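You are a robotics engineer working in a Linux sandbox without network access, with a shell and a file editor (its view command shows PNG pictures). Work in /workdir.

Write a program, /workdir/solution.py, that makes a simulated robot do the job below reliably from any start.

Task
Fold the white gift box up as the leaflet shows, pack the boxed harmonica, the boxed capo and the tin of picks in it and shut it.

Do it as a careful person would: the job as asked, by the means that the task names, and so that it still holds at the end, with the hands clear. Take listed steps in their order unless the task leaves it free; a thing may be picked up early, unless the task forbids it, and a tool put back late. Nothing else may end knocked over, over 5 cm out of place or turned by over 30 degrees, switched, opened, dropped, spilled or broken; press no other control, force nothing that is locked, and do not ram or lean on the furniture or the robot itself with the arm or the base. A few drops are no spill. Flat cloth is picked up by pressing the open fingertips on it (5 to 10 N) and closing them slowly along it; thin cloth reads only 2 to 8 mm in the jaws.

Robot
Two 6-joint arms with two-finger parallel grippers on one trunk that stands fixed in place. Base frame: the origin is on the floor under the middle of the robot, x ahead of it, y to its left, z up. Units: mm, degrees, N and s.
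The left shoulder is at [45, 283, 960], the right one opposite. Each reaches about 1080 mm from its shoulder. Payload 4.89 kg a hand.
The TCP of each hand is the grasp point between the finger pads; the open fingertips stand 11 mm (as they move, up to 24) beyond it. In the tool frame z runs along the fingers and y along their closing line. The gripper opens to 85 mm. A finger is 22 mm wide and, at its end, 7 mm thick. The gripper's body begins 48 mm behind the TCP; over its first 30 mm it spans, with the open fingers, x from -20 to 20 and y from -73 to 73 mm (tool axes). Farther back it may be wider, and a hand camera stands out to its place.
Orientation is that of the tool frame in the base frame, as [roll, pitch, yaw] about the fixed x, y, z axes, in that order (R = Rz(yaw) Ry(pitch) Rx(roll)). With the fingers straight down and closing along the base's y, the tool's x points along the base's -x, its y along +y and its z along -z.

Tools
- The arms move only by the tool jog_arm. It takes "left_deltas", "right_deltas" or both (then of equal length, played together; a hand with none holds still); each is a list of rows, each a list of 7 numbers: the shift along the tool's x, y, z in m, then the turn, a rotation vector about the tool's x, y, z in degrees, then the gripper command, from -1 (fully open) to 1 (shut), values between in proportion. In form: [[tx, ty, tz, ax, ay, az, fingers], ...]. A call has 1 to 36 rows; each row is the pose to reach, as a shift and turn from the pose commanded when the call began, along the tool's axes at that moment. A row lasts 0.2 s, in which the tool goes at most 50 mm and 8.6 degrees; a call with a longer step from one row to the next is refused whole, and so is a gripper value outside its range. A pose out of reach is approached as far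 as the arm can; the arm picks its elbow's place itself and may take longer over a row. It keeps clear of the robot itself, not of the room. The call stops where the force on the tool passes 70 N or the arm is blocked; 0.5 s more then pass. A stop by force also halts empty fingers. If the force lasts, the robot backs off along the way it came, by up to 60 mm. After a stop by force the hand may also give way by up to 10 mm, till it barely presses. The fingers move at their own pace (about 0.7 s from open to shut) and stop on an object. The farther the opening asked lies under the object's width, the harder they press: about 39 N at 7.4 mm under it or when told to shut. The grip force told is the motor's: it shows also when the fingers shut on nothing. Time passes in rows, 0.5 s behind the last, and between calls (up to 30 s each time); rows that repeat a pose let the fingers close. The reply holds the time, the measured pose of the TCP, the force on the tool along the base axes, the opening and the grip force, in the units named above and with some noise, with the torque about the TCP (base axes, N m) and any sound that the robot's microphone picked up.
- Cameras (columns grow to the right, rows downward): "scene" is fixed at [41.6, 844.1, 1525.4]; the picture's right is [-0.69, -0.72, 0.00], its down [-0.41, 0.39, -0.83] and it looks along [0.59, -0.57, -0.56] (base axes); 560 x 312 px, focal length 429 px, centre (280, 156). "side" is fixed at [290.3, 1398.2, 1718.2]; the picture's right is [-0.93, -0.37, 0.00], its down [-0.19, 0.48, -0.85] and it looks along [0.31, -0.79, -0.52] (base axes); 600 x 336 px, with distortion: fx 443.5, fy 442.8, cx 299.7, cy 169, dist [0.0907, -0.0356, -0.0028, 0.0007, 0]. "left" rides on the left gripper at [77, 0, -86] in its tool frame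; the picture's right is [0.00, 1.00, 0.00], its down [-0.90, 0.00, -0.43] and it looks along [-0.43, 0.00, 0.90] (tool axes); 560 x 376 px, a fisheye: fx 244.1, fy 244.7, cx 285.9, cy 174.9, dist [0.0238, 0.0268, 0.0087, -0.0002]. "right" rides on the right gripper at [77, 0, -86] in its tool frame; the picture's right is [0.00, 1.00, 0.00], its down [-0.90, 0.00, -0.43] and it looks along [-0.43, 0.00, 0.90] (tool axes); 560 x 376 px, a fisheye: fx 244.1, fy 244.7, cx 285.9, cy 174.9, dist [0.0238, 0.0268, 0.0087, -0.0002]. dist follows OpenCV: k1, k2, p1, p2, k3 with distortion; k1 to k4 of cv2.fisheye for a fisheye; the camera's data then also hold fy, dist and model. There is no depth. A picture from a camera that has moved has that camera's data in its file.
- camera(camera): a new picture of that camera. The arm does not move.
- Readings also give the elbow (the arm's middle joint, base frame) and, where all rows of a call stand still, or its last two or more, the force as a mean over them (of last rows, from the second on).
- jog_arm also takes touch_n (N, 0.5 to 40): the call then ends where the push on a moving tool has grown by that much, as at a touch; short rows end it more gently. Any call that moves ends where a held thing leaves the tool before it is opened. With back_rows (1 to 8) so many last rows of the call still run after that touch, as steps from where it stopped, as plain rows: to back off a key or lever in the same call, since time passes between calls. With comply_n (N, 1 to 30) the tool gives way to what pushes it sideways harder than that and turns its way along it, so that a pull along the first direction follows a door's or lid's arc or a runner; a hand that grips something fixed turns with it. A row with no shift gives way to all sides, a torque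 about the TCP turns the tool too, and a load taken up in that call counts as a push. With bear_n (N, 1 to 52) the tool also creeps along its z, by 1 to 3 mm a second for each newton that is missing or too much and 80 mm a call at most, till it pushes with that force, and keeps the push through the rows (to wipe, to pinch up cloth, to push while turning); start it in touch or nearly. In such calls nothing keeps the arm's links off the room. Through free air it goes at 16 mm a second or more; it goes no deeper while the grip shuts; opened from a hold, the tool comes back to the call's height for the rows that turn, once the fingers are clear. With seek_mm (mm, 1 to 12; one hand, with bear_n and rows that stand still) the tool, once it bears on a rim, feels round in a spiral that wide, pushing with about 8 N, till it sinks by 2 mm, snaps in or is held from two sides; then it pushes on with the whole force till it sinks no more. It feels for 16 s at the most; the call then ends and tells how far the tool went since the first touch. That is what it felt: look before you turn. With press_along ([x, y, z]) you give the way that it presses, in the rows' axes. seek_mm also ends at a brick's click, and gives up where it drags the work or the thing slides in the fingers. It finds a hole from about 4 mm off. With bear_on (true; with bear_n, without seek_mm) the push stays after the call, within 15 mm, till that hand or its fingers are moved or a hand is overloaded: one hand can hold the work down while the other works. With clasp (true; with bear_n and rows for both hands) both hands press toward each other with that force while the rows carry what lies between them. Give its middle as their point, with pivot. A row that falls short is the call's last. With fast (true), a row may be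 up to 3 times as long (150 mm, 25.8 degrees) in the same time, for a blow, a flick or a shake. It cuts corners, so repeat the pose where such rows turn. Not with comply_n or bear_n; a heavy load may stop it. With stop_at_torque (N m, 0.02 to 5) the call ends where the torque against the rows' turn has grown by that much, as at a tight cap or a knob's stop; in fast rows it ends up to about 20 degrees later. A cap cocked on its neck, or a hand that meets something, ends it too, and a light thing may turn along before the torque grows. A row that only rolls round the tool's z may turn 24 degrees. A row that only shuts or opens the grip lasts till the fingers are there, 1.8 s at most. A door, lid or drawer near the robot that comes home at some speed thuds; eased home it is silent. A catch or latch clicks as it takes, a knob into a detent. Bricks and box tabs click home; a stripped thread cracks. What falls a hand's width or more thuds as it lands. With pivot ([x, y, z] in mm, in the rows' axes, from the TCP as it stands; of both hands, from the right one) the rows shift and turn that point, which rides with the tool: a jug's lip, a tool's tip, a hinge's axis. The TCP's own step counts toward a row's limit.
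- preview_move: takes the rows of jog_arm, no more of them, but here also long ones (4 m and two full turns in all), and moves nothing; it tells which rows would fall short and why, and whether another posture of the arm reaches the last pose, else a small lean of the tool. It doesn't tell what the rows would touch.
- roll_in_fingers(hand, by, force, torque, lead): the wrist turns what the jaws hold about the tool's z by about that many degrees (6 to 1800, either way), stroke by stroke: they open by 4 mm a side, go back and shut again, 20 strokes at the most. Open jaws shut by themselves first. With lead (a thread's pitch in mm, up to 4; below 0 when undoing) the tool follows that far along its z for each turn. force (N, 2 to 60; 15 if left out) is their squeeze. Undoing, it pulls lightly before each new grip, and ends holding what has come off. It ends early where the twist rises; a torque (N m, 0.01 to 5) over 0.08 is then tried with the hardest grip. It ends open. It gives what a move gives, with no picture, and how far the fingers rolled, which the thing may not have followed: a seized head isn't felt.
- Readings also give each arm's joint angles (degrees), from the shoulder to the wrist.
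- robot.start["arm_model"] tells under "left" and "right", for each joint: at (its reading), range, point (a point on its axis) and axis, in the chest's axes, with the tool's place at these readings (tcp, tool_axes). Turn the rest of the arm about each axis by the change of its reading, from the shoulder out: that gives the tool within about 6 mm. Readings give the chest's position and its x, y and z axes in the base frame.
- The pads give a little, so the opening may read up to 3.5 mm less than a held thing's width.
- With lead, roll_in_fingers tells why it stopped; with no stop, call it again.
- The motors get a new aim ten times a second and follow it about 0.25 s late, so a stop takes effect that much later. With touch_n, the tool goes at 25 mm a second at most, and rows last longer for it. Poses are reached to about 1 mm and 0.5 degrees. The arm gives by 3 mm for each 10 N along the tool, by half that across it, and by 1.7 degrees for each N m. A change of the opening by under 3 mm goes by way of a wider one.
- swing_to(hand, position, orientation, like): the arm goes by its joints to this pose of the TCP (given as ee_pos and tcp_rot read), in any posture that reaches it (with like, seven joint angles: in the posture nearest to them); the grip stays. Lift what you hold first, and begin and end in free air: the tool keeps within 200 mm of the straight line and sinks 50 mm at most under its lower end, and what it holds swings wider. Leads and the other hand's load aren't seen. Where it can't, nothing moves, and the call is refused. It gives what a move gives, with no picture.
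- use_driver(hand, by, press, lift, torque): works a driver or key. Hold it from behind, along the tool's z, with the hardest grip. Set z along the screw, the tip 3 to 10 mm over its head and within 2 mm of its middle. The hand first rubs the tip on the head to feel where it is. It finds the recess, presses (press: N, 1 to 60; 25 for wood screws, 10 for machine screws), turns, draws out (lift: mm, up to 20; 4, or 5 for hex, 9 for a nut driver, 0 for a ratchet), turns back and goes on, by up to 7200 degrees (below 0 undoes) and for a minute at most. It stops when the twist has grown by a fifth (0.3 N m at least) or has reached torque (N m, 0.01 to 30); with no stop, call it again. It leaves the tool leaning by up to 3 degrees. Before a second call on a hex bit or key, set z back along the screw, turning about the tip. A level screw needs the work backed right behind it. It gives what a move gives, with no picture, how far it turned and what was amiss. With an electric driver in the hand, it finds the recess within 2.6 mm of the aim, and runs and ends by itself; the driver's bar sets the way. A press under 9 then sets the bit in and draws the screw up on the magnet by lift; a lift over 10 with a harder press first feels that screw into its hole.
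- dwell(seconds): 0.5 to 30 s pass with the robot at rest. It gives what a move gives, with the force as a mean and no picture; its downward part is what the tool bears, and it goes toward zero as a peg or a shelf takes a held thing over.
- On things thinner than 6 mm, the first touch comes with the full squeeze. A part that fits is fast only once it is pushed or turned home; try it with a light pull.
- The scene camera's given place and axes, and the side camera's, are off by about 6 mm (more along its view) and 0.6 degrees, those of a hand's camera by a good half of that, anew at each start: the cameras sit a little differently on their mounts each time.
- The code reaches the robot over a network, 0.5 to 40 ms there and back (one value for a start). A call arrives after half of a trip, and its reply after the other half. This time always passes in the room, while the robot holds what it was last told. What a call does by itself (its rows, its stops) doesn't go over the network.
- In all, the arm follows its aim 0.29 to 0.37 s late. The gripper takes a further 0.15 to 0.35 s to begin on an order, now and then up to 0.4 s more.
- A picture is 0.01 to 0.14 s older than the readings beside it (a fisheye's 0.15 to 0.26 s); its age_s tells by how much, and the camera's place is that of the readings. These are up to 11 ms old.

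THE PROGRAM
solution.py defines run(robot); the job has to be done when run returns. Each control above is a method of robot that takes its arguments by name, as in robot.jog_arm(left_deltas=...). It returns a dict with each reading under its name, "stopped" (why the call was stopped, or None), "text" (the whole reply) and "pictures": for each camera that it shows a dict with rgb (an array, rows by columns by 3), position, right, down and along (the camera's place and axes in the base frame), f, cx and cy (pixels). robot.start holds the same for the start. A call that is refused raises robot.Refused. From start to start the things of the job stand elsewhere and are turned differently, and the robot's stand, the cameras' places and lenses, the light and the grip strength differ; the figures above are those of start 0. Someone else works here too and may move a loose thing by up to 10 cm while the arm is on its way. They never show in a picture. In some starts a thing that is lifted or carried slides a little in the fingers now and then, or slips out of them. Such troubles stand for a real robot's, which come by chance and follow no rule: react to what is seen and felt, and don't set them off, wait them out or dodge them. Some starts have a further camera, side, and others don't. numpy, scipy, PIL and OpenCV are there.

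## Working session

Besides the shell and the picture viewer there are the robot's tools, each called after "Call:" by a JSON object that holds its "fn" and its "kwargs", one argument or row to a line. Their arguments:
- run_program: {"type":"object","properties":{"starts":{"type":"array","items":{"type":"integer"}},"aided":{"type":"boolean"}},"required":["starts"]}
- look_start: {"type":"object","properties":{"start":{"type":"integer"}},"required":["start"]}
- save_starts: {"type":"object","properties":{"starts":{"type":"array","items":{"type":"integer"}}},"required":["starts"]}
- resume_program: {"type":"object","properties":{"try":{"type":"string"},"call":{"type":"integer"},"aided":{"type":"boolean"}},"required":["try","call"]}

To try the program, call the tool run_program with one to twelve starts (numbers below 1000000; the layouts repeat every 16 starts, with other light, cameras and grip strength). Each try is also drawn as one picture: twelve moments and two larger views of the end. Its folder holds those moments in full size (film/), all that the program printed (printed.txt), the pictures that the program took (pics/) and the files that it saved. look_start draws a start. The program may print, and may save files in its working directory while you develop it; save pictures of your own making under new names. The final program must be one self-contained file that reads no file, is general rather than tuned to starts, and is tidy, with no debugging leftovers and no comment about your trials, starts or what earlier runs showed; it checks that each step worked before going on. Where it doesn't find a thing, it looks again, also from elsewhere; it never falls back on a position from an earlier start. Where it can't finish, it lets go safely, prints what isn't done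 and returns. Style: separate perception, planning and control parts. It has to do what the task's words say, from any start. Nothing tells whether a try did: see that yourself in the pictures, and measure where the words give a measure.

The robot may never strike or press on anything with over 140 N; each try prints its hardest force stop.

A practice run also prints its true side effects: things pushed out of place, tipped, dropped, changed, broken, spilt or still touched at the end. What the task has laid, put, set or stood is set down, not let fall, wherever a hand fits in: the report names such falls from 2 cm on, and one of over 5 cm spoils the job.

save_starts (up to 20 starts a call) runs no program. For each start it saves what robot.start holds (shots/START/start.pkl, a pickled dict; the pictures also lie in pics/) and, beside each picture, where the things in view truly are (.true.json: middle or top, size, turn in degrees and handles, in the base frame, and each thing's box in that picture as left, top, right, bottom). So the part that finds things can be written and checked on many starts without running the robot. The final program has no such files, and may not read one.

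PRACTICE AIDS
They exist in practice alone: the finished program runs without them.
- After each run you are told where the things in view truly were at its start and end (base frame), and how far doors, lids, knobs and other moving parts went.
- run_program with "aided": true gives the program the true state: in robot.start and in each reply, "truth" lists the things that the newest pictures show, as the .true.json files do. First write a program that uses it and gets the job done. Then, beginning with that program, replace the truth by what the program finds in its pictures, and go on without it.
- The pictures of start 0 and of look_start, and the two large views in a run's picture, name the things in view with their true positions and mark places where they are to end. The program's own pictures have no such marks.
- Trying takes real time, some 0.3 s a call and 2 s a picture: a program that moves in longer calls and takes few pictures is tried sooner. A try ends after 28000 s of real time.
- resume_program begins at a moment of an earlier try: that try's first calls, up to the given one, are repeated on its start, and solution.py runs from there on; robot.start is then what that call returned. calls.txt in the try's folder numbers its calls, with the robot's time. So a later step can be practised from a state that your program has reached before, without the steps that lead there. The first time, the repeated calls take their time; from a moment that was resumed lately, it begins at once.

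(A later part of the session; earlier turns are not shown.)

Call:
{"fn": "run_program", "kwargs": {
  "starts": [85,86,87,88,89,90,101,102,103,104,105,106]
}}

```text
start 85: the program ran to its end; ended at 718 s after 286 calls; force stops 0; side effects: none; picture: runs/089_start85/film.png
truly, at the start (base frame, mm): white gift box middle [774.0, -118.0, 741.0], turned 0.0 degrees; boxed harmonica middle [674.0, 309.0, 750.0], turned 19.0 degrees; white gift box inside top [774.0, -116.0, 743.0], turned 0.0 degrees; boxed capo middle [728.0, -374.0, 749.0], turned -173.0 degrees; tin of picks middle [794.0, 473.0, 748.0], turned -106.0 degrees; white gift box left front ear middle [666.0, -230.0, 741.0], turned to -0.0 degrees (shut 90.0, open 0.0); white gift box left side middle [666.0, -117.0, 741.0], turned to -0.0 degrees (shut 90.0, open 0.0); white gift box front wall middle [774.0, -231.0, 741.0], turned to -0.0 degrees (shut 90.0, open 0.0); white gift box wall top middle [773.0, -261.0, 741.0], turned to -0.0 degrees (shut 90.0, open 0.0); white gift box inner wall middle [773.0, -291.0, 741.0], turned to -0.0 degrees (shut 90.0, open 0.0); white gift box left back ear middle [667.0, -5.0, 741.0], turned to 0.0 degrees (shut 90.0, open 0.0); white gift box left lid wing middle [678.0, 107.0, 741.0], turned to 0.0 degrees (shut 90.0, open 0.0); white gift box lid flap middle [777.0, 207.0, 741.0], turned to -0.0 degrees (shut 90.0, open 0.0); white gift box back wall middle [775.0, -5.0, 741.0], turned to -0.0 degrees (shut 90.0, open 0.0); white gift box right front ear middle [882.0, -231.0, 741.0], turned to -0.0 degrees (shut 90.0, open 0.0); white gift box lid middle [776.0, 103.0, 741.0], turned to 0.0 degrees (shut 90.0, open 0.0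)
truly, at the end (base frame, mm): white gift box middle [723.0, -79.0, 741.0], turned 0.0 degrees; boxed harmonica middle [694.0, -79.0, 753.0], turned -1.0 degrees; white gift box inside top [723.0, -77.0, 743.0], turned 0.0 degrees; boxed capo middle [747.0, -107.0, 752.0], turned 180.0 degrees; tin of picks middle [740.0, -35.0, 751.0], turned -90.0 degrees; white gift box wall top middle [722.0, -162.0, 795.0], turned to 78.8 degrees (shut 90.0, open 0.0); white gift box front wall middle [722.0, -165.0, 768.0], turned to 89.6 degrees (shut 90.0, open 0.0); white gift box inner wall middle [722.0, -158.0, 770.0], turned to 100.2 degrees (shut 90.0, open 0.0); white gift box left front ear middle [670.0, -162.0, 768.0], turned to 89.6 degrees (shut 90.0, open 0.0); white gift box lid flap middle [722.0, -154.0, 766.0], turned to 86.4 degrees (shut 90.0, open 0.0); white gift box right front ear middle [775.0, -162.0, 768.0], turned to 89.6 degrees (shut 90.0, open 0.0); white gift box lid middle [723.0, -72.0, 791.0], turned to 93.6 degrees (shut 90.0, open 0.0); white gift box left lid wing middle [649.0, -75.0, 771.0], turned to 98.1 degrees (shut 90.0, open 0.0); white gift box right lid wing middle [798.0, -75.0, 771.0], turned to 94.1 degrees (shut 90.0, open 0.0); white gift box left side middle [641.0, -78.0, 768.0], turned to 89.6 degrees (shut 90.0, open 0.0); white gift box right side middle [804.0, -79.0, 768.0], turned to 89.6 degrees (shut 90.0, open 0.0)
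truly, parts that move: white gift box left front ear turns from 90 (shut) to 0 (open) degrees: -0 at the start, -42 to 157.1 on the way, 89.6 at the end; white gift box left side turns from 90 (shut) to 0 (open) degrees: -0 at the start, -0 to 150 on the way, 89.6 at the end; white gift box front wall turns from 90 (shut) to 0 (open) degrees: -0 at the start, -0.1 to 90.5 on the way, 89.6 at the end; white gift box wall top turns from 90 (shut) to 0 (open) degrees: -0 at the start, -0 to 80.9 on the way, 78.8 at the end; white gift box inner wall turns from 90 (shut) to 0 (open) degrees: -0 at the start, -0 to 124.2 on the way, 100.2 at the end; white gift box left back ear turns from 90 (shut) to 0 (open) degrees: 0 at the start, -41.9 to 161.1 on the way, 89.5 at the end; white gift box left lid wing turns from 90 (shut) to 0 (open) degrees: 0 at the start, 0 to 172 on the way, 98.1 at the end; white gift box lid flap turns from 90 (shut) to 0 (open) degrees: -0 at the start, -0 to 128.5 on the way, 86.4 at the end
The box is folded, packed and shut.

start 86: the program ran to its end; ended at 689 s after 276 calls; force stops 0; side effects: none; picture: runs/089_start86/film.png
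truly, at the start (base frame, mm): white gift box middle [758.0, -11.0, 741.0], turned -9.0 degrees; boxed harmonica middle [866.0, 397.0, 750.0], turned -177.0 degrees; white gift box inside top [758.0, -9.0, 743.0], turned -9.0 degrees; boxed capo middle [812.0, -314.0, 749.0], turned -139.0 degrees; tin of picks middle [770.0, 479.0, 748.0], turned -150.0 degrees; white gift box left front ear middle [635.0, -106.0, 741.0], turned to -0.0 degrees (shut 90.0, open 0.0); white gift box left side middle [651.0, 6.0, 741.0], turned to -0.0 degrees (shut 90.0, open 0.0); white gift box left lid wing middle [695.0, 226.0, 741.0], turned to 0.0 degrees (shut 90.0, open 0.0); white gift box lid flap middle [807.0, 310.0, 741.0], turned to -0.0 degrees (shut 90.0, open 0.0); white gift box front wall middle [741.0, -123.0, 741.0], turned to -0.0 degrees (shut 90.0, open 0.0); white gift box wall top middle [737.0, -152.0, 741.0], turned to -0.0 degrees (shut 90.0, open 0.0); white gift box inner wall middle [732.0, -181.0, 741.0], turned to -0.0 degrees (shut 90.0, open 0.0); white gift box lid middle [791.0, 208.0, 741.0], turned to 0.0 degrees (shut 90.0, open 0.0); white gift box left back ear middle [668.0, 117.0, 741.0], turned to 0.0 degrees (shut 90.0, open 0.0); white gift box back wall middle [775.0, 101.0, 741.0], turned to -0.0 degrees (shut 90.0, open 0.0); white gift box right front ear middle [848.0, -138.0, 741.0], turned to -0.0 degrees (shut 90.0, open 0.0)
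truly, at the end (base frame, mm): white gift box middle [674.0, -55.0, 741.0], turned 0.0 degrees; boxed harmonica middle [646.0, -56.0, 753.0], turned 178.0 degrees; white gift box inside top [674.0, -54.0, 743.0], turned 0.0 degrees; boxed capo middle [699.0, -82.0, 752.0], turned -180.0 degrees; tin of picks middle [692.0, -12.0, 751.0], turned 90.0 degrees; white gift box wall top middle [674.0, -139.0, 795.0], turned to 78.6 degrees (shut 90.0, open 0.0); white gift box front wall middle [674.0, -142.0, 768.0], turned to 89.6 degrees (shut 90.0, open 0.0); white gift box inner wall middle [674.0, -135.0, 770.0], turned to 100.5 degrees (shut 90.0, open 0.0); white gift box left front ear middle [622.0, -139.0, 768.0], turned to 89.6 degrees (shut 90.0, open 0.0); white gift box right front ear middle [727.0, -138.0, 768.0], turned to 89.6 degrees (shut 90.0, open 0.0); white gift box lid flap middle [674.0, -131.0, 766.0], turned to 86.8 degrees (shut 90.0, open 0.0); white gift box lid middle [674.0, -49.0, 791.0], turned to 93.3 degrees (shut 90.0, open 0.0); white gift box left lid wing middle [598.0, -53.0, 771.0], turned to 94.6 degrees (shut 90.0, open 0.0); white gift box left side middle [592.0, -56.0, 768.0], turned to 89.5 degrees (shut 90.0, open 0.0); white gift box right lid wing middle [749.0, -51.0, 770.0], turned to 94.1 degrees (shut 90.0, open 0.0); white gift box right side middle [755.0, -55.0, 768.0], turned to 89.5 degrees (shut 90.0, open 0.0)
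truly, parts that move: white gift box left front ear turns from 90 (shut) to 0 (open) degrees: -0 at the start, -54.4 to 155.6 on the way, 89.6 at the end; white gift box left side turns from 90 (shut) to 0 (open) degrees: -0 at the start, -0 to 153.4 on the way, 89.5 at the end; white gift box left lid wing turns from 90 (shut) to 0 (open) degrees: 0 at the start, 0 to 166.5 on the way, 94.6 at the end; white gift box lid flap turns from 90 (shut) to 0 (open) degrees: -0 at the start, -0 to 128.9 on the way, 86.8 at the end; white gift box front wall turns from 90 (shut) to 0 (open) degrees: -0 at the start, -0.1 to 90.5 on the way, 89.6 at the end; white gift box wall top turns from 90 (shut) to 0 (open) degrees: -0 at the start, -0 to 80.7 on the way, 78.6 at the end; white gift box inner wall turns from 90 (shut) to 0 (open) degrees: -0 at the start, -0 to 124.3 on the way, 100.5 at the end; white gift box lid turns from 90 (shut) to 0 (open) degrees: 0 at the start, -0.5 to 93.3 on the way, 93.3 at the end
The box is folded, packed and shut.

start 87: the program ran to its end; ended at 706 s after 274 calls; force stops 0; side effects: none; picture: runs/089_start87/film.png
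truly, at the start (base frame, mm): white gift box middle [749.0, -28.0, 741.0], turned -1.0 degrees; boxed harmonica middle [735.0, 454.0, 750.0], turned 16.0 degrees; white gift box inside top [749.0, -26.0, 743.0], turned -1.0 degrees; boxed capo middle [690.0, -362.0, 749.0], turned -20.0 degrees; tin of picks middle [602.0, 396.0, 748.0], turned -149.0 degrees; white gift box left lid wing middle [656.0, 199.0, 741.0], turned to 0.0 degrees (shut 90.0, open 0.0); white gift box left front ear middle [639.0, -138.0, 741.0], turned to -0.0 degrees (shut 90.0, open 0.0); white gift box lid flap middle [756.0, 297.0, 741.0], turned to -0.0 degrees (shut 90.0, open 0.0); white gift box inner wall middle [746.0, -200.0, 741.0], turned to -0.0 degrees (shut 90.0, open 0.0); white gift box wall top middle [746.0, -171.0, 741.0], turned to -0.0 degrees (shut 90.0, open 0.0); white gift box left back ear middle [644.0, 87.0, 741.0], turned to 0.0 degrees (shut 90.0, open 0.0); white gift box front wall middle [747.0, -141.0, 741.0], turned to -0.0 degrees (shut 90.0, open 0.0); white gift box left side middle [641.0, -26.0, 741.0], turned to -0.0 degrees (shut 90.0, open 0.0); white gift box lid middle [754.0, 193.0, 741.0], turned to 0.0 degrees (shut 90.0, open 0.0); white gift box back wall middle [752.0, 85.0, 741.0], turned to -0.0 degrees (shut 90.0, open 0.0); white gift box right front ear middle [855.0, -143.0, 741.0], turned to -0.0 degrees (shut 90.0, open 0.0)
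truly, at the end (base frame, mm): white gift box middle [673.0, -75.0, 741.0], turned 0.0 degrees; boxed harmonica middle [644.0, -76.0, 753.0], turned -2.0 degrees; white gift box inside top [673.0, -73.0, 743.0], turned 0.0 degrees; boxed capo middle [697.0, -101.0, 752.0], turned 0.0 degrees; tin of picks middle [692.0, -31.0, 751.0], turned 90.0 degrees; white gift box wall top middle [672.0, -158.0, 795.0], turned to 79.3 degrees (shut 90.0, open 0.0); white gift box front wall middle [672.0, -161.0, 768.0], turned to 89.6 degrees (shut 90.0, open 0.0); white gift box inner wall middle [672.0, -154.0, 770.0], turned to 99.8 degrees (shut 90.0, open 0.0); white gift box right front ear middle [725.0, -158.0, 768.0], turned to 89.6 degrees (shut 90.0, open 0.0); white gift box lid flap middle [672.0, -150.0, 766.0], turned to 86.5 degrees (shut 90.0, open 0.0); white gift box left front ear middle [620.0, -158.0, 768.0], turned to 89.6 degrees (shut 90.0, open 0.0); white gift box lid middle [673.0, -68.0, 791.0], turned to 93.5 degrees (shut 90.0, open 0.0); white gift box right lid wing middle [748.0, -72.0, 770.0], turned to 94.2 degrees (shut 90.0, open 0.0); white gift box right side middle [755.0, -75.0, 768.0], turned to 89.6 degrees (shut 90.0, open 0.0); white gift box left lid wing middle [597.0, -70.0, 770.0], turned to 94.2 degrees (shut 90.0, open 0.0); white gift box left side middle [591.0, -74.0, 768.0], turned to 89.6 degrees (shut 90.0, open 0.0)
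truly, parts that move: white gift box left lid wing turns from 90 (shut) to 0 (open) degrees: 0 at the start, 0 to 166.1 on the way, 94.2 at the end; white gift box left front ear turns from 90 (shut) to 0 (open) degrees: -0 at the start, -33.2 to 155.6 on the way, 89.6 at the end; white gift box lid flap turns from 90 (shut) to 0 (open) degrees: -0 at the start, -0.1 to 126.6 on the way, 86.5 at the end; white gift box inner wall turns from 90 (shut) to 0 (open) degrees: -0 at the start, -0 to 123.9 on the way, 99.8 at the end; white gift box wall top turns from 90 (shut) to 0 (open) degrees: -0 at the start, -0 to 81.4 on the way, 79.3 at the end; white gift box left back ear turns from 90 (shut) to 0 (open) degrees: 0 at the start, -33.1 to 157.3 on the way, 89.5 at the end; white gift box front wall turns from 90 (shut) to 0 (open) degrees: -0 at the start, -0.1 to 90.5 on the way, 89.6 at the end; white gift box left side turns from 90 (shut) to 0 (open) degrees: -0 at the start, -0 to 147.9 on the way, 89.6 at the end
The box is folded, packed and shut.

start 88: the program ran to its end; ended at 761 s after 304 calls; force stops 0; side effects: none; picture: runs/089_start88/film.png
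truly, at the start (base frame, mm): white gift box middle [799.0, -13.0, 741.0], turned 12.0 degrees; boxed harmonica middle [806.0, 431.0, 750.0], turned -96.0 degrees; white gift box inside top [799.0, -11.0, 743.0], turned 12.0 degrees; boxed capo middle [717.0, -306.0, 749.0], turned -84.0 degrees; tin of picks middle [668.0, 430.0, 748.0], turned -38.0 degrees; white gift box lid flap middle [732.0, 305.0, 741.0], turned to -0.0 degrees (shut 90.0, open 0.0); white gift box left lid wing middle [657.0, 187.0, 741.0], turned to 0.0 degrees (shut 90.0, open 0.0); white gift box left front ear middle [716.0, -145.0, 741.0], turned to -0.0 degrees (shut 90.0, open 0.0); white gift box lid middle [754.0, 204.0, 741.0], turned to 0.0 degrees (shut 90.0, open 0.0); white gift box left side middle [693.0, -35.0, 741.0], turned to -0.0 degrees (shut 90.0, open 0.0); white gift box right lid wing middle [848.0, 227.0, 741.0], turned to 0.0 degrees (shut 90.0, open 0.0); white gift box wall top middle [828.0, -153.0, 741.0], turned to -0.0 degrees (shut 90.0, open 0.0); white gift box inner wall middle [834.0, -182.0, 741.0], turned to -0.0 degrees (shut 90.0, open 0.0); white gift box front wall middle [822.0, -124.0, 741.0], turned to -0.0 degrees (shut 90.0, open 0.0); white gift box left back ear middle [670.0, 75.0, 741.0], turned to 0.0 degrees (shut 90.0, open 0.0); white gift box back wall middle [776.0, 98.0, 741.0], turned to -0.0 degrees (shut 90.0, open 0.0)
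truly, at the end (base frame, mm): white gift box middle [724.0, -84.0, 741.0], turned 0.0 degrees; boxed harmonica middle [696.0, -84.0, 753.0], turned 178.0 degrees; tin of picks middle [742.0, -40.0, 751.0], turned -91.0 degrees; white gift box wall top middle [723.0, -168.0, 795.0], turned to 78.8 degrees (shut 90.0, open 0.0); white gift box front wall middle [723.0, -171.0, 768.0], turned to 89.6 degrees (shut 90.0, open 0.0); white gift box inner wall middle [723.0, -164.0, 770.0], turned to 100.3 degrees (shut 90.0, open 0.0); white gift box lid flap middle [723.0, -160.0, 766.0], turned to 85.3 degrees (shut 90.0, open 0.0); white gift box right front ear middle [776.0, -168.0, 768.0], turned to 89.6 degrees (shut 90.0, open 0.0); white gift box lid middle [724.0, -77.0, 791.0], turned to 94.5 degrees (shut 90.0, open 0.0); white gift box left lid wing middle [648.0, -80.0, 771.0], turned to 95.4 degrees (shut 90.0, open 0.0); white gift box left side middle [642.0, -84.0, 768.0], turned to 89.7 degrees (shut 90.0, open 0.0); white gift box right lid wing middle [799.0, -80.0, 770.0], turned to 94.5 degrees (shut 90.0, open 0.0); white gift box right side middle [805.0, -85.0, 768.0], turned to 89.7 degrees (shut 90.0, open 0.0); white gift box back wall middle [724.0, 3.0, 768.0], turned to 87.8 degrees (shut 90.0, open 0.0); white gift box left back ear middle [671.0, -1.0, 768.0], turned to 89.5 degrees (shut 90.0, open 0.0); white gift box right back ear middle [776.0, -1.0, 768.0], turned to 89.5 degrees (shut 90.0, open 0.0)
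truly, parts that move: white gift box lid flap turns from 90 (shut) to 0 (open) degrees: -0 at the start, -0 to 126.9 on the way, 85.3 at the end; white gift box left lid wing turns from 90 (shut) to 0 (open) degrees: 0 at the start, 0 to 168.1 on the way, 95.4 at the end; white gift box left front ear turns from 90 (shut) to 0 (open) degrees: -0 at the start, -31.5 to 157.4 on the way, 89.6 at the end; white gift box lid turns from 90 (shut) to 0 (open) degrees: 0 at the start, -0.5 to 94.5 on the way, 94.5 at the end; white gift box left side turns from 90 (shut) to 0 (open) degrees: -0 at the start, -0 to 147.6 on the way, 89.7 at the end; white gift box right lid wing turns from 90 (shut) to 0 (open) degrees: 0 at the start, 0 to 166.5 on the way, 94.5 at the end; white gift box wall top turns from 90 (shut) to 0 (open) degrees: -0 at the start, -0 to 81.2 on the way, 78.8 at the end; white gift box inner wall turns from 90 (shut) to 0 (open) degrees: -0 at the start, -0 to 124.2 on the way, 100.3 at the end
The box is folded, packed and shut.

start 89: the program ran to its end; ended at 738 s after 283 calls; force stops 0; side effects: none; picture: runs/089_start89/film.png
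truly, at the start (base frame, mm): white gift box middle [833.0, -132.0, 741.0], turned 30.0 degrees; boxed harmonica middle [859.0, 341.0, 750.0], turned -8.0 degrees; white gift box inside top [832.0, -130.0, 743.0], turned 30.0 degrees; boxed capo middle [858.0, -412.0, 749.0], turned 130.0 degrees; tin of picks middle [937.0, 338.0, 748.0], turned -2.0 degrees; white gift box left front ear middle [795.0, -283.0, 741.0], turned to -0.0 degrees (shut 90.0, open 0.0); white gift box left side middle [739.0, -186.0, 741.0], turned to -0.0 degrees (shut 90.0, open 0.0); white gift box lid flap middle [671.0, 150.0, 741.0], turned to -0.0 degrees (shut 90.0, open 0.0); white gift box front wall middle [889.0, -230.0, 741.0], turned to -0.0 degrees (shut 90.0, open 0.0); white gift box wall top middle [904.0, -256.0, 741.0], turned to -0.0 degrees (shut 90.0, open 0.0); white gift box inner wall middle [919.0, -282.0, 741.0], turned to -0.0 degrees (shut 90.0, open 0.0); white gift box left back ear middle [683.0, -88.0, 741.0], turned to 0.0 degrees (shut 90.0, open 0.0); white gift box right lid wing middle [805.0, 112.0, 741.0], turned to 0.0 degrees (shut 90.0, open 0.0); white gift box lid middle [723.0, 60.0, 741.0], turned to -0.0 degrees (shut 90.0, open 0.0); white gift box left lid wing middle [636.0, 14.0, 741.0], turned to 0.0 degrees (shut 90.0, open 0.0); white gift box back wall middle [776.0, -34.0, 741.0], turned to -0.0 degrees (shut 90.0, open 0.0)
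truly, at the end (base frame, mm): white gift box middle [778.0, -77.0, 741.0], turned 0.0 degrees; boxed harmonica middle [749.0, -72.0, 753.0], turned -1.0 degrees; white gift box inside top [778.0, -75.0, 743.0], turned 0.0 degrees; boxed capo middle [802.0, -106.0, 752.0], turned 179.0 degrees; tin of picks middle [796.0, -33.0, 751.0], turned -90.0 degrees; white gift box wall top middle [777.0, -160.0, 795.0], turned to 81.0 degrees (shut 90.0, open 0.0); white gift box left front ear middle [725.0, -160.0, 768.0], turned to 89.6 degrees (shut 90.0, open 0.0); white gift box front wall middle [777.0, -164.0, 768.0], turned to 89.5 degrees (shut 90.0, open 0.0); white gift box inner wall middle [777.0, -157.0, 769.0], turned to 98.1 degrees (shut 90.0, open 0.0); white gift box lid flap middle [777.0, -152.0, 766.0], turned to 85.7 degrees (shut 90.0, open 0.0); white gift box right front ear middle [829.0, -161.0, 768.0], turned to 89.6 degrees (shut 90.0, open 0.0); white gift box lid middle [778.0, -70.0, 791.0], turned to 94.2 degrees (shut 90.0, open 0.0); white gift box left lid wing middle [703.0, -72.0, 771.0], turned to 96.8 degrees (shut 90.0, open 0.0); white gift box left side middle [696.0, -76.0, 768.0], turned to 89.7 degrees (shut 90.0, open 0.0); white gift box right lid wing middle [853.0, -73.0, 770.0], turned to 93.6 degrees (shut 90.0, open 0.0); white gift box right side middle [859.0, -78.0, 768.0], turned to 89.6 degrees (shut 90.0, open 0.0)
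truly, parts that move: white gift box left front ear turns from 90 (shut) to 0 (open) degrees: -0 at the start, -51.6 to 156.7 on the way, 89.6 at the end; white gift box left side turns from 90 (shut) to 0 (open) degrees: -0 at the start, -0 to 152.6 on the way, 89.7 at the end; white gift box lid flap turns from 90 (shut) to 0 (open) degrees: -0 at the start, -0 to 133.5 on the way, 85.7 at the end; white gift box front wall turns from 90 (shut) to 0 (open) degrees: -0 at the start, -0.1 to 90.6 on the way, 89.5 at the end; white gift box wall top turns from 90 (shut) to 0 (open) degrees: -0 at the start, -0 to 97.3 on the way, 81 at the end; white gift box inner wall turns from 90 (shut) to 0 (open) degrees: -0 at the start, -0 to 108.1 on the way, 98.1 at the end; white gift box left back ear turns from 90 (shut) to 0 (open) degrees: 0 at the start, -51.5 to 155.9 on the way, 90.2 at the end; white gift box right lid wing turns from 90 (shut) to 0 (open) degrees: 0 at the start, 0 to 164.7 on the way, 93.6 at the end
The box is folded, packed and shut.

start 90: the program ran to its end; ended at 712 s after 277 calls; force stops 0; side effects: none; picture: runs/089_start90/film.png
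truly, at the start (base frame, mm): white gift box middle [753.0, -176.0, 741.0], turned -14.0 degrees; boxed harmonica middle [745.0, 370.0, 750.0], turned 90.0 degrees; white gift box inside top [754.0, -175.0, 743.0], turned -14.0 degrees; boxed capo middle [724.0, -469.0, 749.0], turned -179.0 degrees; tin of picks middle [614.0, 300.0, 748.0], turned 21.0 degrees; white gift box left front ear middle [621.0, -259.0, 741.0], turned to -0.0 degrees (shut 90.0, open 0.0); white gift box left side middle [649.0, -149.0, 741.0], turned to -0.0 degrees (shut 90.0, open 0.0); white gift box front wall middle [725.0, -286.0, 741.0], turned to -0.0 degrees (shut 90.0, open 0.0); white gift box wall top middle [718.0, -315.0, 741.0], turned to -0.0 degrees (shut 90.0, open 0.0); white gift box inner wall middle [711.0, -343.0, 741.0], turned to -0.0 degrees (shut 90.0, open 0.0); yellow t-shirt middle [950.0, 444.0, 775.0], its own corners (two of the hem, then the upper outer ends) [[945.0, 363.0, 742.0], [927.0, 439.0, 741.0], [1048.0, 460.0, 741.0], [877.0, 383.0, 743.0]], the middle of its top edge [1002.0, 536.0, 742.0], 17% lying open; white gift box lid flap middle [834.0, 138.0, 741.0], turned to -0.0 degrees (shut 90.0, open 0.0); white gift box left back ear middle [676.0, -40.0, 741.0], turned to 0.0 degrees (shut 90.0, open 0.0); white gift box right front ear middle [830.0, -312.0, 741.0], turned to -0.0 degrees (shut 90.0, open 0.0); white gift box left lid wing middle [714.0, 66.0, 741.0], turned to 0.0 degrees (shut 90.0, open 0.0); white gift box right side middle [858.0, -203.0, 741.0], turned to -0.0 degrees (shut 90.0, open 0.0)
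truly, at the end (base frame, mm): white gift box middle [676.0, -113.0, 741.0], turned 0.0 degrees; boxed harmonica middle [647.0, -112.0, 753.0], turned -2.0 degrees; white gift box inside top [676.0, -111.0, 743.0], turned 0.0 degrees; boxed capo middle [700.0, -142.0, 752.0], turned 180.0 degrees; tin of picks middle [696.0, -69.0, 751.0], turned -90.0 degrees; white gift box wall top middle [675.0, -196.0, 795.0], turned to 78.3 degrees (shut 90.0, open 0.0); white gift box front wall middle [675.0, -199.0, 768.0], turned to 89.6 degrees (shut 90.0, open 0.0); white gift box inner wall middle [675.0, -192.0, 770.0], turned to 100.8 degrees (shut 90.0, open 0.0); white gift box lid flap middle [675.0, -188.0, 767.0], turned to 85.6 degrees (shut 90.0, open 0.0); white gift box right front ear middle [728.0, -196.0, 768.0], turned to 89.6 degrees (shut 90.0, open 0.0); white gift box left front ear middle [623.0, -196.0, 768.0], turned to 89.6 degrees (shut 90.0, open 0.0); white gift box lid middle [676.0, -105.0, 792.0], turned to 94.2 degrees (shut 90.0, open 0.0); white gift box right lid wing middle [751.0, -108.0, 771.0], turned to 94.9 degrees (shut 90.0, open 0.0); white gift box left lid wing middle [601.0, -108.0, 771.0], turned to 96.6 degrees (shut 90.0, open 0.0); white gift box right side middle [757.0, -113.0, 768.0], turned to 89.6 degrees (shut 90.0, open 0.0); white gift box left side middle [594.0, -112.0, 768.0], turned to 89.6 degrees (shut 90.0, open 0.0)
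truly, parts that move: white gift box left front ear turns from 90 (shut) to 0 (open) degrees: -0 at the start, -49.1 to 157.3 on the way, 89.6 at the end; white gift box left side turns from 90 (shut) to 0 (open) degrees: -0 at the start, -0 to 151.9 on the way, 89.6 at the end; white gift box front wall turns from 90 (shut) to 0 (open) degrees: -0 at the start, -0.1 to 90.5 on the way, 89.6 at the end; white gift box wall top turns from 90 (shut) to 0 (open) degrees: -0 at the start, -0 to 80.3 on the way, 78.3 at the end; white gift box inner wall turns from 90 (shut) to 0 (open) degrees: -0 at the start, -0 to 125 on the way, 100.8 at the end; white gift box lid flap turns from 90 (shut) to 0 (open) degrees: -0 at the start, -0 to 128.3 on the way, 85.6 at the end; white gift box left back ear turns from 90 (shut) to 0 (open) degrees: 0 at the start, -49 to 158.2 on the way, 89.5 at the end; white gift box right front ear turns from 90 (shut) to 0 (open) degrees: -0 at the start, -27.9 to 156.2 on the way, 89.6 at the end
The box is folded, packed and shut.

start 101: the program ran to its end; ended at 718 s after 287 calls; force stops 0; side effects: none; picture: runs/089_start101/film.png
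truly, at the start (base frame, mm): white gift box middle [774.0, -118.0, 741.0], turned 0.0 degrees; boxed harmonica middle [674.0, 309.0, 750.0], turned 19.0 degrees; white gift box inside top [774.0, -116.0, 743.0], turned 0.0 degrees; boxed capo middle [728.0, -374.0, 749.0], turned -173.0 degrees; tin of picks middle [794.0, 473.0, 748.0], turned -106.0 degrees; white gift box left front ear middle [666.0, -230.0, 741.0], turned to -0.0 degrees (shut 90.0, open 0.0); white gift box left side middle [666.0, -117.0, 741.0], turned to -0.0 degrees (shut 90.0, open 0.0); white gift box front wall middle [774.0, -231.0, 741.0], turned to -0.0 degrees (shut 90.0, open 0.0); white gift box wall top middle [773.0, -261.0, 741.0], turned to -0.0 degrees (shut 90.0, open 0.0); white gift box inner wall middle [773.0, -291.0, 741.0], turned to -0.0 degrees (shut 90.0, open 0.0); white gift box left back ear middle [667.0, -5.0, 741.0], turned to 0.0 degrees (shut 90.0, open 0.0); white gift box right front ear middle [882.0, -231.0, 741.0], turned to -0.0 degrees (shut 90.0, open 0.0); white gift box back wall middle [775.0, -5.0, 741.0], turned to -0.0 degrees (shut 90.0, open 0.0); white gift box right side middle [883.0, -119.0, 741.0], turned to -0.0 degrees (shut 90.0, open 0.0); white gift box lid flap middle [777.0, 207.0, 741.0], turned to -0.0 degrees (shut 90.0, open 0.0); white gift box left lid wing middle [678.0, 107.0, 741.0], turned to 0.0 degrees (shut 90.0, open 0.0)
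truly, at the end (base frame, mm): white gift box middle [723.0, -81.0, 741.0], turned 0.0 degrees; boxed harmonica middle [695.0, -82.0, 753.0], turned -1.0 degrees; white gift box inside top [723.0, -79.0, 743.0], turned 0.0 degrees; boxed capo middle [749.0, -109.0, 752.0], turned -180.0 degrees; tin of picks middle [741.0, -36.0, 751.0], turned -89.0 degrees; white gift box wall top middle [723.0, -165.0, 795.0], turned to 79.3 degrees (shut 90.0, open 0.0); white gift box front wall middle [723.0, -168.0, 768.0], turned to 89.6 degrees (shut 90.0, open 0.0); white gift box inner wall middle [723.0, -161.0, 770.0], turned to 99.8 degrees (shut 90.0, open 0.0); white gift box left front ear middle [670.0, -165.0, 768.0], turned to 89.6 degrees (shut 90.0, open 0.0); white gift box lid flap middle [723.0, -157.0, 766.0], turned to 87.2 degrees (shut 90.0, open 0.0); white gift box right front ear middle [775.0, -164.0, 768.0], turned to 89.6 degrees (shut 90.0, open 0.0); white gift box lid middle [723.0, -76.0, 791.0], turned to 92.9 degrees (shut 90.0, open 0.0); white gift box left lid wing middle [648.0, -78.0, 771.0], turned to 95.3 degrees (shut 90.0, open 0.0); white gift box right lid wing middle [798.0, -78.0, 771.0], turned to 94.7 degrees (shut 90.0, open 0.0); white gift box left side middle [641.0, -81.0, 768.0], turned to 89.5 degrees (shut 90.0, open 0.0); white gift box right side middle [804.0, -81.0, 768.0], turned to 89.5 degrees (shut 90.0, open 0.0)
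truly, parts that move: white gift box left front ear turns from 90 (shut) to 0 (open) degrees: -0 at the start, -45.3 to 156 on the way, 89.6 at the end; white gift box left side turns from 90 (shut) to 0 (open) degrees: -0 at the start, -0 to 150.9 on the way, 89.5 at the end; white gift box front wall turns from 90 (shut) to 0 (open) degrees: -0 at the start, -0.1 to 90.5 on the way, 89.6 at the end; white gift box wall top turns from 90 (shut) to 0 (open) degrees: -0 at the start, -0 to 81.6 on the way, 79.3 at the end; white gift box inner wall turns from 90 (shut) to 0 (open) degrees: -0 at the start, -0 to 124.2 on the way, 99.8 at the end; white gift box left back ear turns from 90 (shut) to 0 (open) degrees: 0 at the start, -45.3 to 157.9 on the way, 89.6 at the end; white gift box right front ear turns from 90 (shut) to 0 (open) degrees: -0 at the start, -27.9 to 155.5 on the way, 89.6 at the end; white gift box back wall turns from 90 (shut) to 0 (open) degrees: -0 at the start, -0 to 90.5 on the way, 89.4 at the end
The box is folded, packed and shut.

start 102: the program ran to its end; ended at 700 s after 267 calls; force stops 0; side effects: none; picture: runs/089_start102/film.png
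truly, at the start (base frame, mm): white gift box middle [758.0, -11.0, 741.0], turned -9.0 degrees; boxed harmonica middle [866.0, 397.0, 750.0], turned -177.0 degrees; white gift box inside top [758.0, -9.0, 743.0], turned -9.0 degrees; boxed capo middle [812.0, -314.0, 749.0], turned -139.0 degrees; tin of picks middle [770.0, 479.0, 748.0], turned -150.0 degrees; white gift box left lid wing middle [695.0, 226.0, 741.0], turned to 0.0 degrees (shut 90.0, open 0.0); white gift box left front ear middle [635.0, -106.0, 741.0], turned to -0.0 degrees (shut 90.0, open 0.0); white gift box left side middle [651.0, 6.0, 741.0], turned to -0.0 degrees (shut 90.0, open 0.0); white gift box lid flap middle [807.0, 310.0, 741.0], turned to -0.0 degrees (shut 90.0, open 0.0); white gift box lid middle [791.0, 208.0, 741.0], turned to 0.0 degrees (shut 90.0, open 0.0); white gift box left back ear middle [668.0, 117.0, 741.0], turned to 0.0 degrees (shut 90.0, open 0.0); white gift box front wall middle [741.0, -123.0, 741.0], turned to -0.0 degrees (shut 90.0, open 0.0); white gift box wall top middle [737.0, -152.0, 741.0], turned to -0.0 degrees (shut 90.0, open 0.0); white gift box inner wall middle [732.0, -181.0, 741.0], turned to -0.0 degrees (shut 90.0, open 0.0); white gift box back wall middle [775.0, 101.0, 741.0], turned to -0.0 degrees (shut 90.0, open 0.0); white gift box right lid wing middle [888.0, 197.0, 741.0], turned to 0.0 degrees (shut 90.0, open 0.0)
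truly, at the end (base frame, mm): white gift box middle [675.0, -55.0, 741.0], turned 0.0 degrees; boxed harmonica middle [648.0, -54.0, 753.0], turned 180.0 degrees; white gift box inside top [675.0, -54.0, 743.0], turned 0.0 degrees; boxed capo middle [703.0, -84.0, 752.0], turned -180.0 degrees; tin of picks middle [696.0, -9.0, 751.0], turned 90.0 degrees; white gift box wall top middle [675.0, -139.0, 795.0], turned to 80.6 degrees (shut 90.0, open 0.0); white gift box front wall middle [675.0, -142.0, 768.0], turned to 89.5 degrees (shut 90.0, open 0.0); white gift box inner wall middle [675.0, -135.0, 769.0], turned to 98.5 degrees (shut 90.0, open 0.0); white gift box right front ear middle [728.0, -139.0, 768.0], turned to 89.6 degrees (shut 90.0, open 0.0); white gift box left front ear middle [623.0, -139.0, 768.0], turned to 89.6 degrees (shut 90.0, open 0.0); white gift box lid flap middle [675.0, -131.0, 766.0], turned to 86.7 degrees (shut 90.0, open 0.0); white gift box lid middle [675.0, -49.0, 791.0], turned to 93.4 degrees (shut 90.0, open 0.0); white gift box right lid wing middle [751.0, -52.0, 770.0], turned to 94.4 degrees (shut 90.0, open 0.0); white gift box left lid wing middle [600.0, -52.0, 771.0], turned to 95.4 degrees (shut 90.0, open 0.0); white gift box right side middle [757.0, -55.0, 768.0], turned to 89.6 degrees (shut 90.0, open 0.0); white gift box left side middle [593.0, -56.0, 768.0], turned to 89.6 degrees (shut 90.0, open 0.0)
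truly, parts that move: white gift box left lid wing turns from 90 (shut) to 0 (open) degrees: 0 at the start, 0 to 167.9 on the way, 95.4 at the end; white gift box left front ear turns from 90 (shut) to 0 (open) degrees: -0 at the start, -53.4 to 153 on the way, 89.6 at the end; white gift box left side turns from 90 (shut) to 0 (open) degrees: -0 at the start, -0 to 153.1 on the way, 89.6 at the end; white gift box lid flap turns from 90 (shut) to 0 (open) degrees: -0 at the start, -0 to 126 on the way, 86.7 at the end; white gift box lid turns from 90 (shut) to 0 (open) degrees: 0 at the start, -0.5 to 93.4 on the way, 93.4 at the end; white gift box left back ear turns from 90 (shut) to 0 (open) degrees: 0 at the start, -53.3 to 156.7 on the way, 89.5 at the end; white gift box front wall turns from 90 (shut) to 0 (open) degrees: -0 at the start, -0.1 to 90.5 on the way, 89.5 at the end; white gift box wall top turns from 90 (shut) to 0 (open) degrees: -0 at the start, -0 to 97 on the way, 80.6 at the end
The box is folded, packed and shut.

start 103: the program ran to its end; ended at 700 s after 271 calls; force stops 0; side effects: none; picture: runs/089_start103/film.png
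truly, at the start (base frame, mm): white gift box middle [749.0, -28.0, 741.0], turned -1.0 degrees; boxed harmonica middle [735.0, 454.0, 750.0], turned 16.0 degrees; white gift box inside top [749.0, -26.0, 743.0], turned -1.0 degrees; boxed capo middle [690.0, -362.0, 749.0], turned -20.0 degrees; tin of picks middle [602.0, 396.0, 748.0], turned -149.0 degrees; white gift box left front ear middle [639.0, -138.0, 741.0], turned to -0.0 degrees (shut 90.0, open 0.0); white gift box left side middle [641.0, -26.0, 741.0], turned to -0.0 degrees (shut 90.0, open 0.0); white gift box front wall middle [747.0, -141.0, 741.0], turned to -0.0 degrees (shut 90.0, open 0.0); white gift box wall top middle [746.0, -171.0, 741.0], turned to -0.0 degrees (shut 90.0, open 0.0); white gift box left lid wing middle [656.0, 199.0, 741.0], turned to 0.0 degrees (shut 90.0, open 0.0); white gift box inner wall middle [746.0, -200.0, 741.0], turned to -0.0 degrees (shut 90.0, open 0.0); white gift box left back ear middle [644.0, 87.0, 741.0], turned to 0.0 degrees (shut 90.0, open 0.0); white gift box lid flap middle [756.0, 297.0, 741.0], turned to -0.0 degrees (shut 90.0, open 0.0); white gift box lid middle [754.0, 193.0, 741.0], turned to 0.0 degrees (shut 90.0, open 0.0); white gift box back wall middle [752.0, 85.0, 741.0], turned to -0.0 degrees (shut 90.0, open 0.0); white gift box right front ear middle [855.0, -143.0, 741.0], turned to -0.0 degrees (shut 90.0, open 0.0)
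truly, at the end (base frame, mm): white gift box middle [676.0, -76.0, 741.0], turned 0.0 degrees; boxed harmonica middle [648.0, -76.0, 753.0], turned -1.0 degrees; boxed capo middle [701.0, -104.0, 752.0], turned 0.0 degrees; tin of picks middle [697.0, -34.0, 751.0], turned 90.0 degrees; white gift box wall top middle [676.0, -160.0, 795.0], turned to 83.6 degrees (shut 90.0, open 0.0); white gift box front wall middle [676.0, -163.0, 768.0], turned to 89.5 degrees (shut 90.0, open 0.0); white gift box inner wall middle [676.0, -156.0, 769.0], turned to 95.6 degrees (shut 90.0, open 0.0); white gift box right front ear middle [728.0, -160.0, 768.0], turned to 89.6 degrees (shut 90.0, open 0.0); white gift box lid flap middle [676.0, -152.0, 766.0], turned to 87.6 degrees (shut 90.0, open 0.0); white gift box lid middle [676.0, -71.0, 791.0], turned to 92.5 degrees (shut 90.0, open 0.0); white gift box right lid wing middle [751.0, -74.0, 770.0], turned to 93.8 degrees (shut 90.0, open 0.0); white gift box left lid wing middle [601.0, -74.0, 771.0], turned to 95.5 degrees (shut 90.0, open 0.0); white gift box right side middle [757.0, -76.0, 768.0], turned to 89.5 degrees (shut 90.0, open 0.0); white gift box left side middle [594.0, -76.0, 768.0], turned to 89.5 degrees (shut 90.0, open 0.0); white gift box back wall middle [676.0, 10.0, 768.0], turned to 89.8 degrees (shut 90.0, open 0.0); white gift box left back ear middle [623.0, 7.0, 768.0], turned to 89.6 degrees (shut 90.0, open 0.0)
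truly, parts that move: white gift box left front ear turns from 90 (shut) to 0 (open) degrees: -0 at the start, -26.4 to 157.3 on the way, 89.6 at the end; white gift box left side turns from 90 (shut) to 0 (open) degrees: -0 at the start, -0 to 145.6 on the way, 89.5 at the end; white gift box front wall turns from 90 (shut) to 0 (open) degrees: -0 at the start, -0.1 to 90.8 on the way, 89.5 at the end; white gift box wall top turns from 90 (shut) to 0 (open) degrees: -0 at the start, -0 to 85.6 on the way, 83.6 at the end; white gift box left lid wing turns from 90 (shut) to 0 (open) degrees: 0 at the start, 0 to 168.3 on the way, 95.5 at the end; white gift box inner wall turns from 90 (shut) to 0 (open) degrees: -0 at the start, -0 to 123.8 on the way, 95.6 at the end; white gift box left back ear turns from 90 (shut) to 0 (open) degrees: 0 at the start, -26.4 to 156.5 on the way, 89.6 at the end; white gift box lid flap turns from 90 (shut) to 0 (open) degrees: -0 at the start, -0 to 126.9 on the way, 87.6 at the end
The box is folded, packed and shut.

start 104: the program ran to its end; ended at 739 s after 288 calls; force stops 0; side effects: none; picture: runs/089_start104/film.png
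truly, at the start (base frame, mm): white gift box middle [799.0, -13.0, 741.0], turned 12.0 degrees; boxed harmonica middle [806.0, 431.0, 750.0], turned -96.0 degrees; white gift box inside top [799.0, -11.0, 743.0], turned 12.0 degrees; boxed capo middle [717.0, -306.0, 749.0], turned -84.0 degrees; tin of picks middle [668.0, 430.0, 748.0], turned -38.0 degrees; white gift box lid flap middle [732.0, 305.0, 741.0], turned to -0.0 degrees (shut 90.0, open 0.0); white gift box left front ear middle [716.0, -145.0, 741.0], turned to -0.0 degrees (shut 90.0, open 0.0); white gift box left side middle [693.0, -35.0, 741.0], turned to -0.0 degrees (shut 90.0, open 0.0); white gift box left lid wing middle [657.0, 187.0, 741.0], turned to 0.0 degrees (shut 90.0, open 0.0); white gift box lid middle [754.0, 204.0, 741.0], turned to 0.0 degrees (shut 90.0, open 0.0); white gift box front wall middle [822.0, -124.0, 741.0], turned to -0.0 degrees (shut 90.0, open 0.0); white gift box wall top middle [828.0, -153.0, 741.0], turned to -0.0 degrees (shut 90.0, open 0.0); white gift box inner wall middle [834.0, -182.0, 741.0], turned to -0.0 degrees (shut 90.0, open 0.0); white gift box right lid wing middle [848.0, 227.0, 741.0], turned to 0.0 degrees (shut 90.0, open 0.0); white gift box left back ear middle [670.0, 75.0, 741.0], turned to 0.0 degrees (shut 90.0, open 0.0); white gift box back wall middle [776.0, 98.0, 741.0], turned to -0.0 degrees (shut 90.0, open 0.0)
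truly, at the end (base frame, mm): white gift box middle [723.0, -77.0, 741.0], turned -1.0 degrees; boxed harmonica middle [695.0, -76.0, 753.0], turned 177.0 degrees; white gift box inside top [723.0, -76.0, 743.0], turned -1.0 degrees; boxed capo middle [748.0, -108.0, 752.0], turned -1.0 degrees; tin of picks middle [741.0, -31.0, 751.0], turned -1.0 degrees; white gift box wall top middle [722.0, -161.0, 795.0], turned to 78.3 degrees (shut 90.0, open 0.0); white gift box front wall middle [722.0, -164.0, 768.0], turned to 89.6 degrees (shut 90.0, open 0.0); white gift box inner wall middle [722.0, -157.0, 770.0], turned to 100.7 degrees (shut 90.0, open 0.0); white gift box lid flap middle [722.0, -152.0, 767.0], turned to 85.7 degrees (shut 90.0, open 0.0); white gift box left front ear middle [669.0, -160.0, 768.0], turned to 89.6 degrees (shut 90.0, open 0.0); white gift box right front ear middle [774.0, -162.0, 768.0], turned to 89.6 degrees (shut 90.0, open 0.0); white gift box lid middle [723.0, -70.0, 792.0], turned to 94.1 degrees (shut 90.0, open 0.0); white gift box left lid wing middle [648.0, -72.0, 771.0], turned to 94.9 degrees (shut 90.0, open 0.0); white gift box right lid wing middle [799.0, -74.0, 771.0], turned to 93.9 degrees (shut 90.0, open 0.0); white gift box left side middle [642.0, -76.0, 768.0], turned to 89.6 degrees (shut 90.0, open 0.0); white gift box right side middle [805.0, -79.0, 768.0], turned to 89.6 degrees (shut 90.0, open 0.0)
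truly, parts that move: white gift box lid flap turns from 90 (shut) to 0 (open) degrees: -0 at the start, -0 to 128.6 on the way, 85.7 at the end; white gift box left front ear turns from 90 (shut) to 0 (open) degrees: -0 at the start, -30.9 to 158 on the way, 89.6 at the end; white gift box left side turns from 90 (shut) to 0 (open) degrees: -0 at the start, -0 to 147.4 on the way, 89.6 at the end; white gift box left lid wing turns from 90 (shut) to 0 (open) degrees: 0 at the start, 0 to 167 on the way, 94.9 at the end; white gift box lid turns from 90 (shut) to 0 (open) degrees: 0 at the start, -0.5 to 94.1 on the way, 94.1 at the end; white gift box front wall turns from 90 (shut) to 0 (open) degrees: -0 at the start, -0.1 to 90.6 on the way, 89.6 at the end; white gift box wall top turns from 90 (shut) to 0 (open) degrees: -0 at the start, -0 to 80.4 on the way, 78.3 at the end; white gift box inner wall turns from 90 (shut) to 0 (open) degrees: -0 at the start, -0 to 123.8 on the way, 100.7 at the end
The box is folded, packed and shut.

start 105: the program ran to its end; ended at 714 s after 275 calls; force stops 0; side effects: none; picture: runs/089_start105/film.png
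truly, at the start (base frame, mm): white gift box middle [833.0, -132.0, 741.0], turned 30.0 degrees; boxed harmonica middle [859.0, 341.0, 750.0], turned -8.0 degrees; white gift box inside top [832.0, -130.0, 743.0], turned 30.0 degrees; boxed capo middle [858.0, -412.0, 749.0], turned 130.0 degrees; tin of picks middle [937.0, 338.0, 748.0], turned -2.0 degrees; white gift box lid flap middle [671.0, 150.0, 741.0], turned to -0.0 degrees (shut 90.0, open 0.0); white gift box left back ear middle [683.0, -88.0, 741.0], turned to 0.0 degrees (shut 90.0, open 0.0); white gift box left lid wing middle [636.0, 14.0, 741.0], turned to 0.0 degrees (shut 90.0, open 0.0); white gift box left side middle [739.0, -186.0, 741.0], turned to -0.0 degrees (shut 90.0, open 0.0); white gift box lid middle [723.0, 60.0, 741.0], turned to -0.0 degrees (shut 90.0, open 0.0); white gift box right lid wing middle [805.0, 112.0, 741.0], turned to 0.0 degrees (shut 90.0, open 0.0); white gift box left front ear middle [795.0, -283.0, 741.0], turned to -0.0 degrees (shut 90.0, open 0.0); white gift box back wall middle [776.0, -34.0, 741.0], turned to -0.0 degrees (shut 90.0, open 0.0)
truly, at the end (base frame, mm): white gift box middle [775.0, -75.0, 741.0], turned -1.0 degrees; boxed harmonica middle [747.0, -75.0, 753.0], turned -2.0 degrees; white gift box inside top [776.0, -74.0, 743.0], turned -1.0 degrees; boxed capo middle [800.0, -106.0, 752.0], turned 179.0 degrees; tin of picks middle [793.0, -32.0, 751.0], turned -91.0 degrees; white gift box wall top middle [774.0, -159.0, 795.0], turned to 80.4 degrees (shut 90.0, open 0.0); white gift box left front ear middle [722.0, -158.0, 768.0], turned to 89.6 degrees (shut 90.0, open 0.0); white gift box front wall middle [774.0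, -162.0, 768.0], turned to 89.5 degrees (shut 90.0, open 0.0); white gift box inner wall middle [775.0, -155.0, 769.0], turned to 98.8 degrees (shut 90.0, open 0.0); white gift box lid flap middle [775.0, -151.0, 767.0], turned to 87.5 degrees (shut 90.0, open 0.0); white gift box right front ear middle [827.0, -159.0, 768.0], turned to 89.6 degrees (shut 90.0, open 0.0); white gift box lid middle [776.0, -70.0, 791.0], turned to 92.6 degrees (shut 90.0, open 0.0); white gift box left lid wing middle [700.0, -72.0, 771.0], turned to 93.1 degrees (shut 90.0, open 0.0); white gift box left side middle [694.0, -74.0, 768.0], turned to 89.5 degrees (shut 90.0, open 0.0); white gift box right lid wing middle [852.0, -74.0, 771.0], turned to 92.7 degrees (shut 90.0, open 0.0); white gift box right side middle [857.0, -76.0, 768.0], turned to 89.5 degrees (shut 90.0, open 0.0)
truly, parts that move: white gift box lid flap turns from 90 (shut) to 0 (open) degrees: -0 at the start, -0 to 128 on the way, 87.5 at the end; white gift box left back ear turns from 90 (shut) to 0 (open) degrees: 0 at the start, -40.3 to 158.7 on the way, 89.6 at the end; white gift box left lid wing turns from 90 (shut) to 0 (open) degrees: 0 at the start, -0.4 to 163.8 on the way, 93.1 at the end; white gift box left side turns from 90 (shut) to 0 (open) degrees: -0 at the start, -0 to 149.6 on the way, 89.5 at the end; white gift box lid turns from 90 (shut) to 0 (open) degrees: -0 at the start, -0.6 to 92.6 on the way, 92.6 at the end; white gift box right lid wing turns from 90 (shut) to 0 (open) degrees: 0 at the start, 0 to 163.3 on the way, 92.7 at the end; white gift box left front ear turns from 90 (shut) to 0 (open) degrees: -0 at the start, -40.4 to 157.3 on the way, 89.6 at the end; white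 gift box back wall turns from 90 (shut) to 0 (open) degrees: -0 at the start, -0 to 90.5 on the way, 89.5 at the end
The box is folded, packed and shut.

start 106: the program ran to its end; ended at 687 s after 270 calls; force stops 0; side effects: none; picture: runs/089_start106/film.png
truly, at the start (base frame, mm): white gift box middle [753.0, -176.0, 741.0], turned -14.0 degrees; boxed harmonica middle [745.0, 370.0, 750.0], turned 90.0 degrees; white gift box inside top [754.0, -175.0, 743.0], turned -14.0 degrees; boxed capo middle [724.0, -469.0, 749.0], turned -179.0 degrees; tin of picks middle [614.0, 300.0, 748.0], turned 21.0 degrees; white gift box front wall middle [725.0, -286.0, 741.0], turned to -0.0 degrees (shut 90.0, open 0.0); white gift box left front ear middle [621.0, -259.0, 741.0], turned to -0.0 degrees (shut 90.0, open 0.0); white gift box wall top middle [718.0, -315.0, 741.0], turned to -0.0 degrees (shut 90.0, open 0.0); white gift box inner wall middle [711.0, -343.0, 741.0], turned to -0.0 degrees (shut 90.0, open 0.0); white gift box lid flap middle [834.0, 138.0, 741.0], turned to -0.0 degrees (shut 90.0, open 0.0); white gift box left lid wing middle [714.0, 66.0, 741.0], turned to 0.0 degrees (shut 90.0, open 0.0); white gift box left side middle [649.0, -149.0, 741.0], turned to -0.0 degrees (shut 90.0, open 0.0); white gift box right front ear middle [830.0, -312.0, 741.0], turned to -0.0 degrees (shut 90.0, open 0.0); yellow t-shirt middle [950.0, 444.0, 775.0], its own corners (two of the hem, then the upper outer ends) [[945.0, 363.0, 742.0], [927.0, 439.0, 741.0], [1048.0, 460.0, 741.0], [877.0, 383.0, 743.0]], the middle of its top edge [1002.0, 536.0, 742.0], 17% lying open; white gift box right side middle [858.0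, -203.0, 741.0], turned to -0.0 degrees (shut 90.0, open 0.0); white gift box lid middle [808.0, 38.0, 741.0], turned to 0.0 degrees (shut 90.0, open 0.0)
truly, at the end (base frame, mm): white gift box middle [674.0, -109.0, 741.0], turned 0.0 degrees; boxed harmonica middle [647.0, -107.0, 753.0], turned -1.0 degrees; white gift box inside top [674.0, -107.0, 743.0], turned 0.0 degrees; boxed capo middle [701.0, -139.0, 752.0], turned -180.0 degrees; tin of picks middle [694.0, -62.0, 751.0], turned -90.0 degrees; white gift box wall top middle [674.0, -192.0, 795.0], turned to 79.1 degrees (shut 90.0, open 0.0); white gift box front wall middle [674.0, -195.0, 768.0], turned to 89.6 degrees (shut 90.0, open 0.0); white gift box inner wall middle [674.0, -188.0, 770.0], turned to 100.0 degrees (shut 90.0, open 0.0); white gift box lid flap middle [674.0, -184.0, 766.0], turned to 86.9 degrees (shut 90.0, open 0.0); white gift box right front ear middle [726.0, -192.0, 768.0], turned to 89.6 degrees (shut 90.0, open 0.0); white gift box left front ear middle [622.0, -192.0, 768.0], turned to 89.6 degrees (shut 90.0, open 0.0); white gift box lid middle [674.0, -103.0, 791.0], turned to 93.1 degrees (shut 90.0, open 0.0); white gift box right side middle [756.0, -109.0, 768.0], turned to 89.5 degrees (shut 90.0, open 0.0); white gift box left side middle [593.0, -108.0, 768.0], turned to 89.5 degrees (shut 90.0, open 0.0); white gift box back wall middle [675.0, -22.0, 768.0], turned to 89.0 degrees (shut 90.0, open 0.0); white gift box right back ear middle [727.0, -25.0, 768.0], turned to 89.6 degrees (shut 90.0, open 0.0)
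truly, parts that move: white gift box front wall turns from 90 (shut) to 0 (open) degrees: -0 at the start, -0.1 to 90.5 on the way, 89.6 at the end; white gift box left front ear turns from 90 (shut) to 0 (open) degrees: -0 at the start, -40.7 to 154.4 on the way, 89.6 at the end; white gift box wall top turns from 90 (shut) to 0 (open) degrees: -0 at the start, -0 to 81.3 on the way, 79.1 at the end; white gift box inner wall turns from 90 (shut) to 0 (open) degrees: -0 at the start, -0 to 123.4 on the way, 100 at the end; white gift box lid flap turns from 90 (shut) to 0 (open) degrees: -0 at the start, -0 to 131.5 on the way, 86.9 at the end; white gift box left lid wing turns from 90 (shut) to 0 (open) degrees: 0 at the start, 0 to 166 on the way, 94.2 at the end; white gift box left side turns from 90 (shut) to 0 (open) degrees: -0 at the start, -0 to 149.7 on the way, 89.5 at the end; white gift box right front ear turns from 90 (shut) to 0 (open) degrees: -0 at the start, -28 to 159.4 on the way, 89.6 at the end
The box is folded, packed and shut.
```

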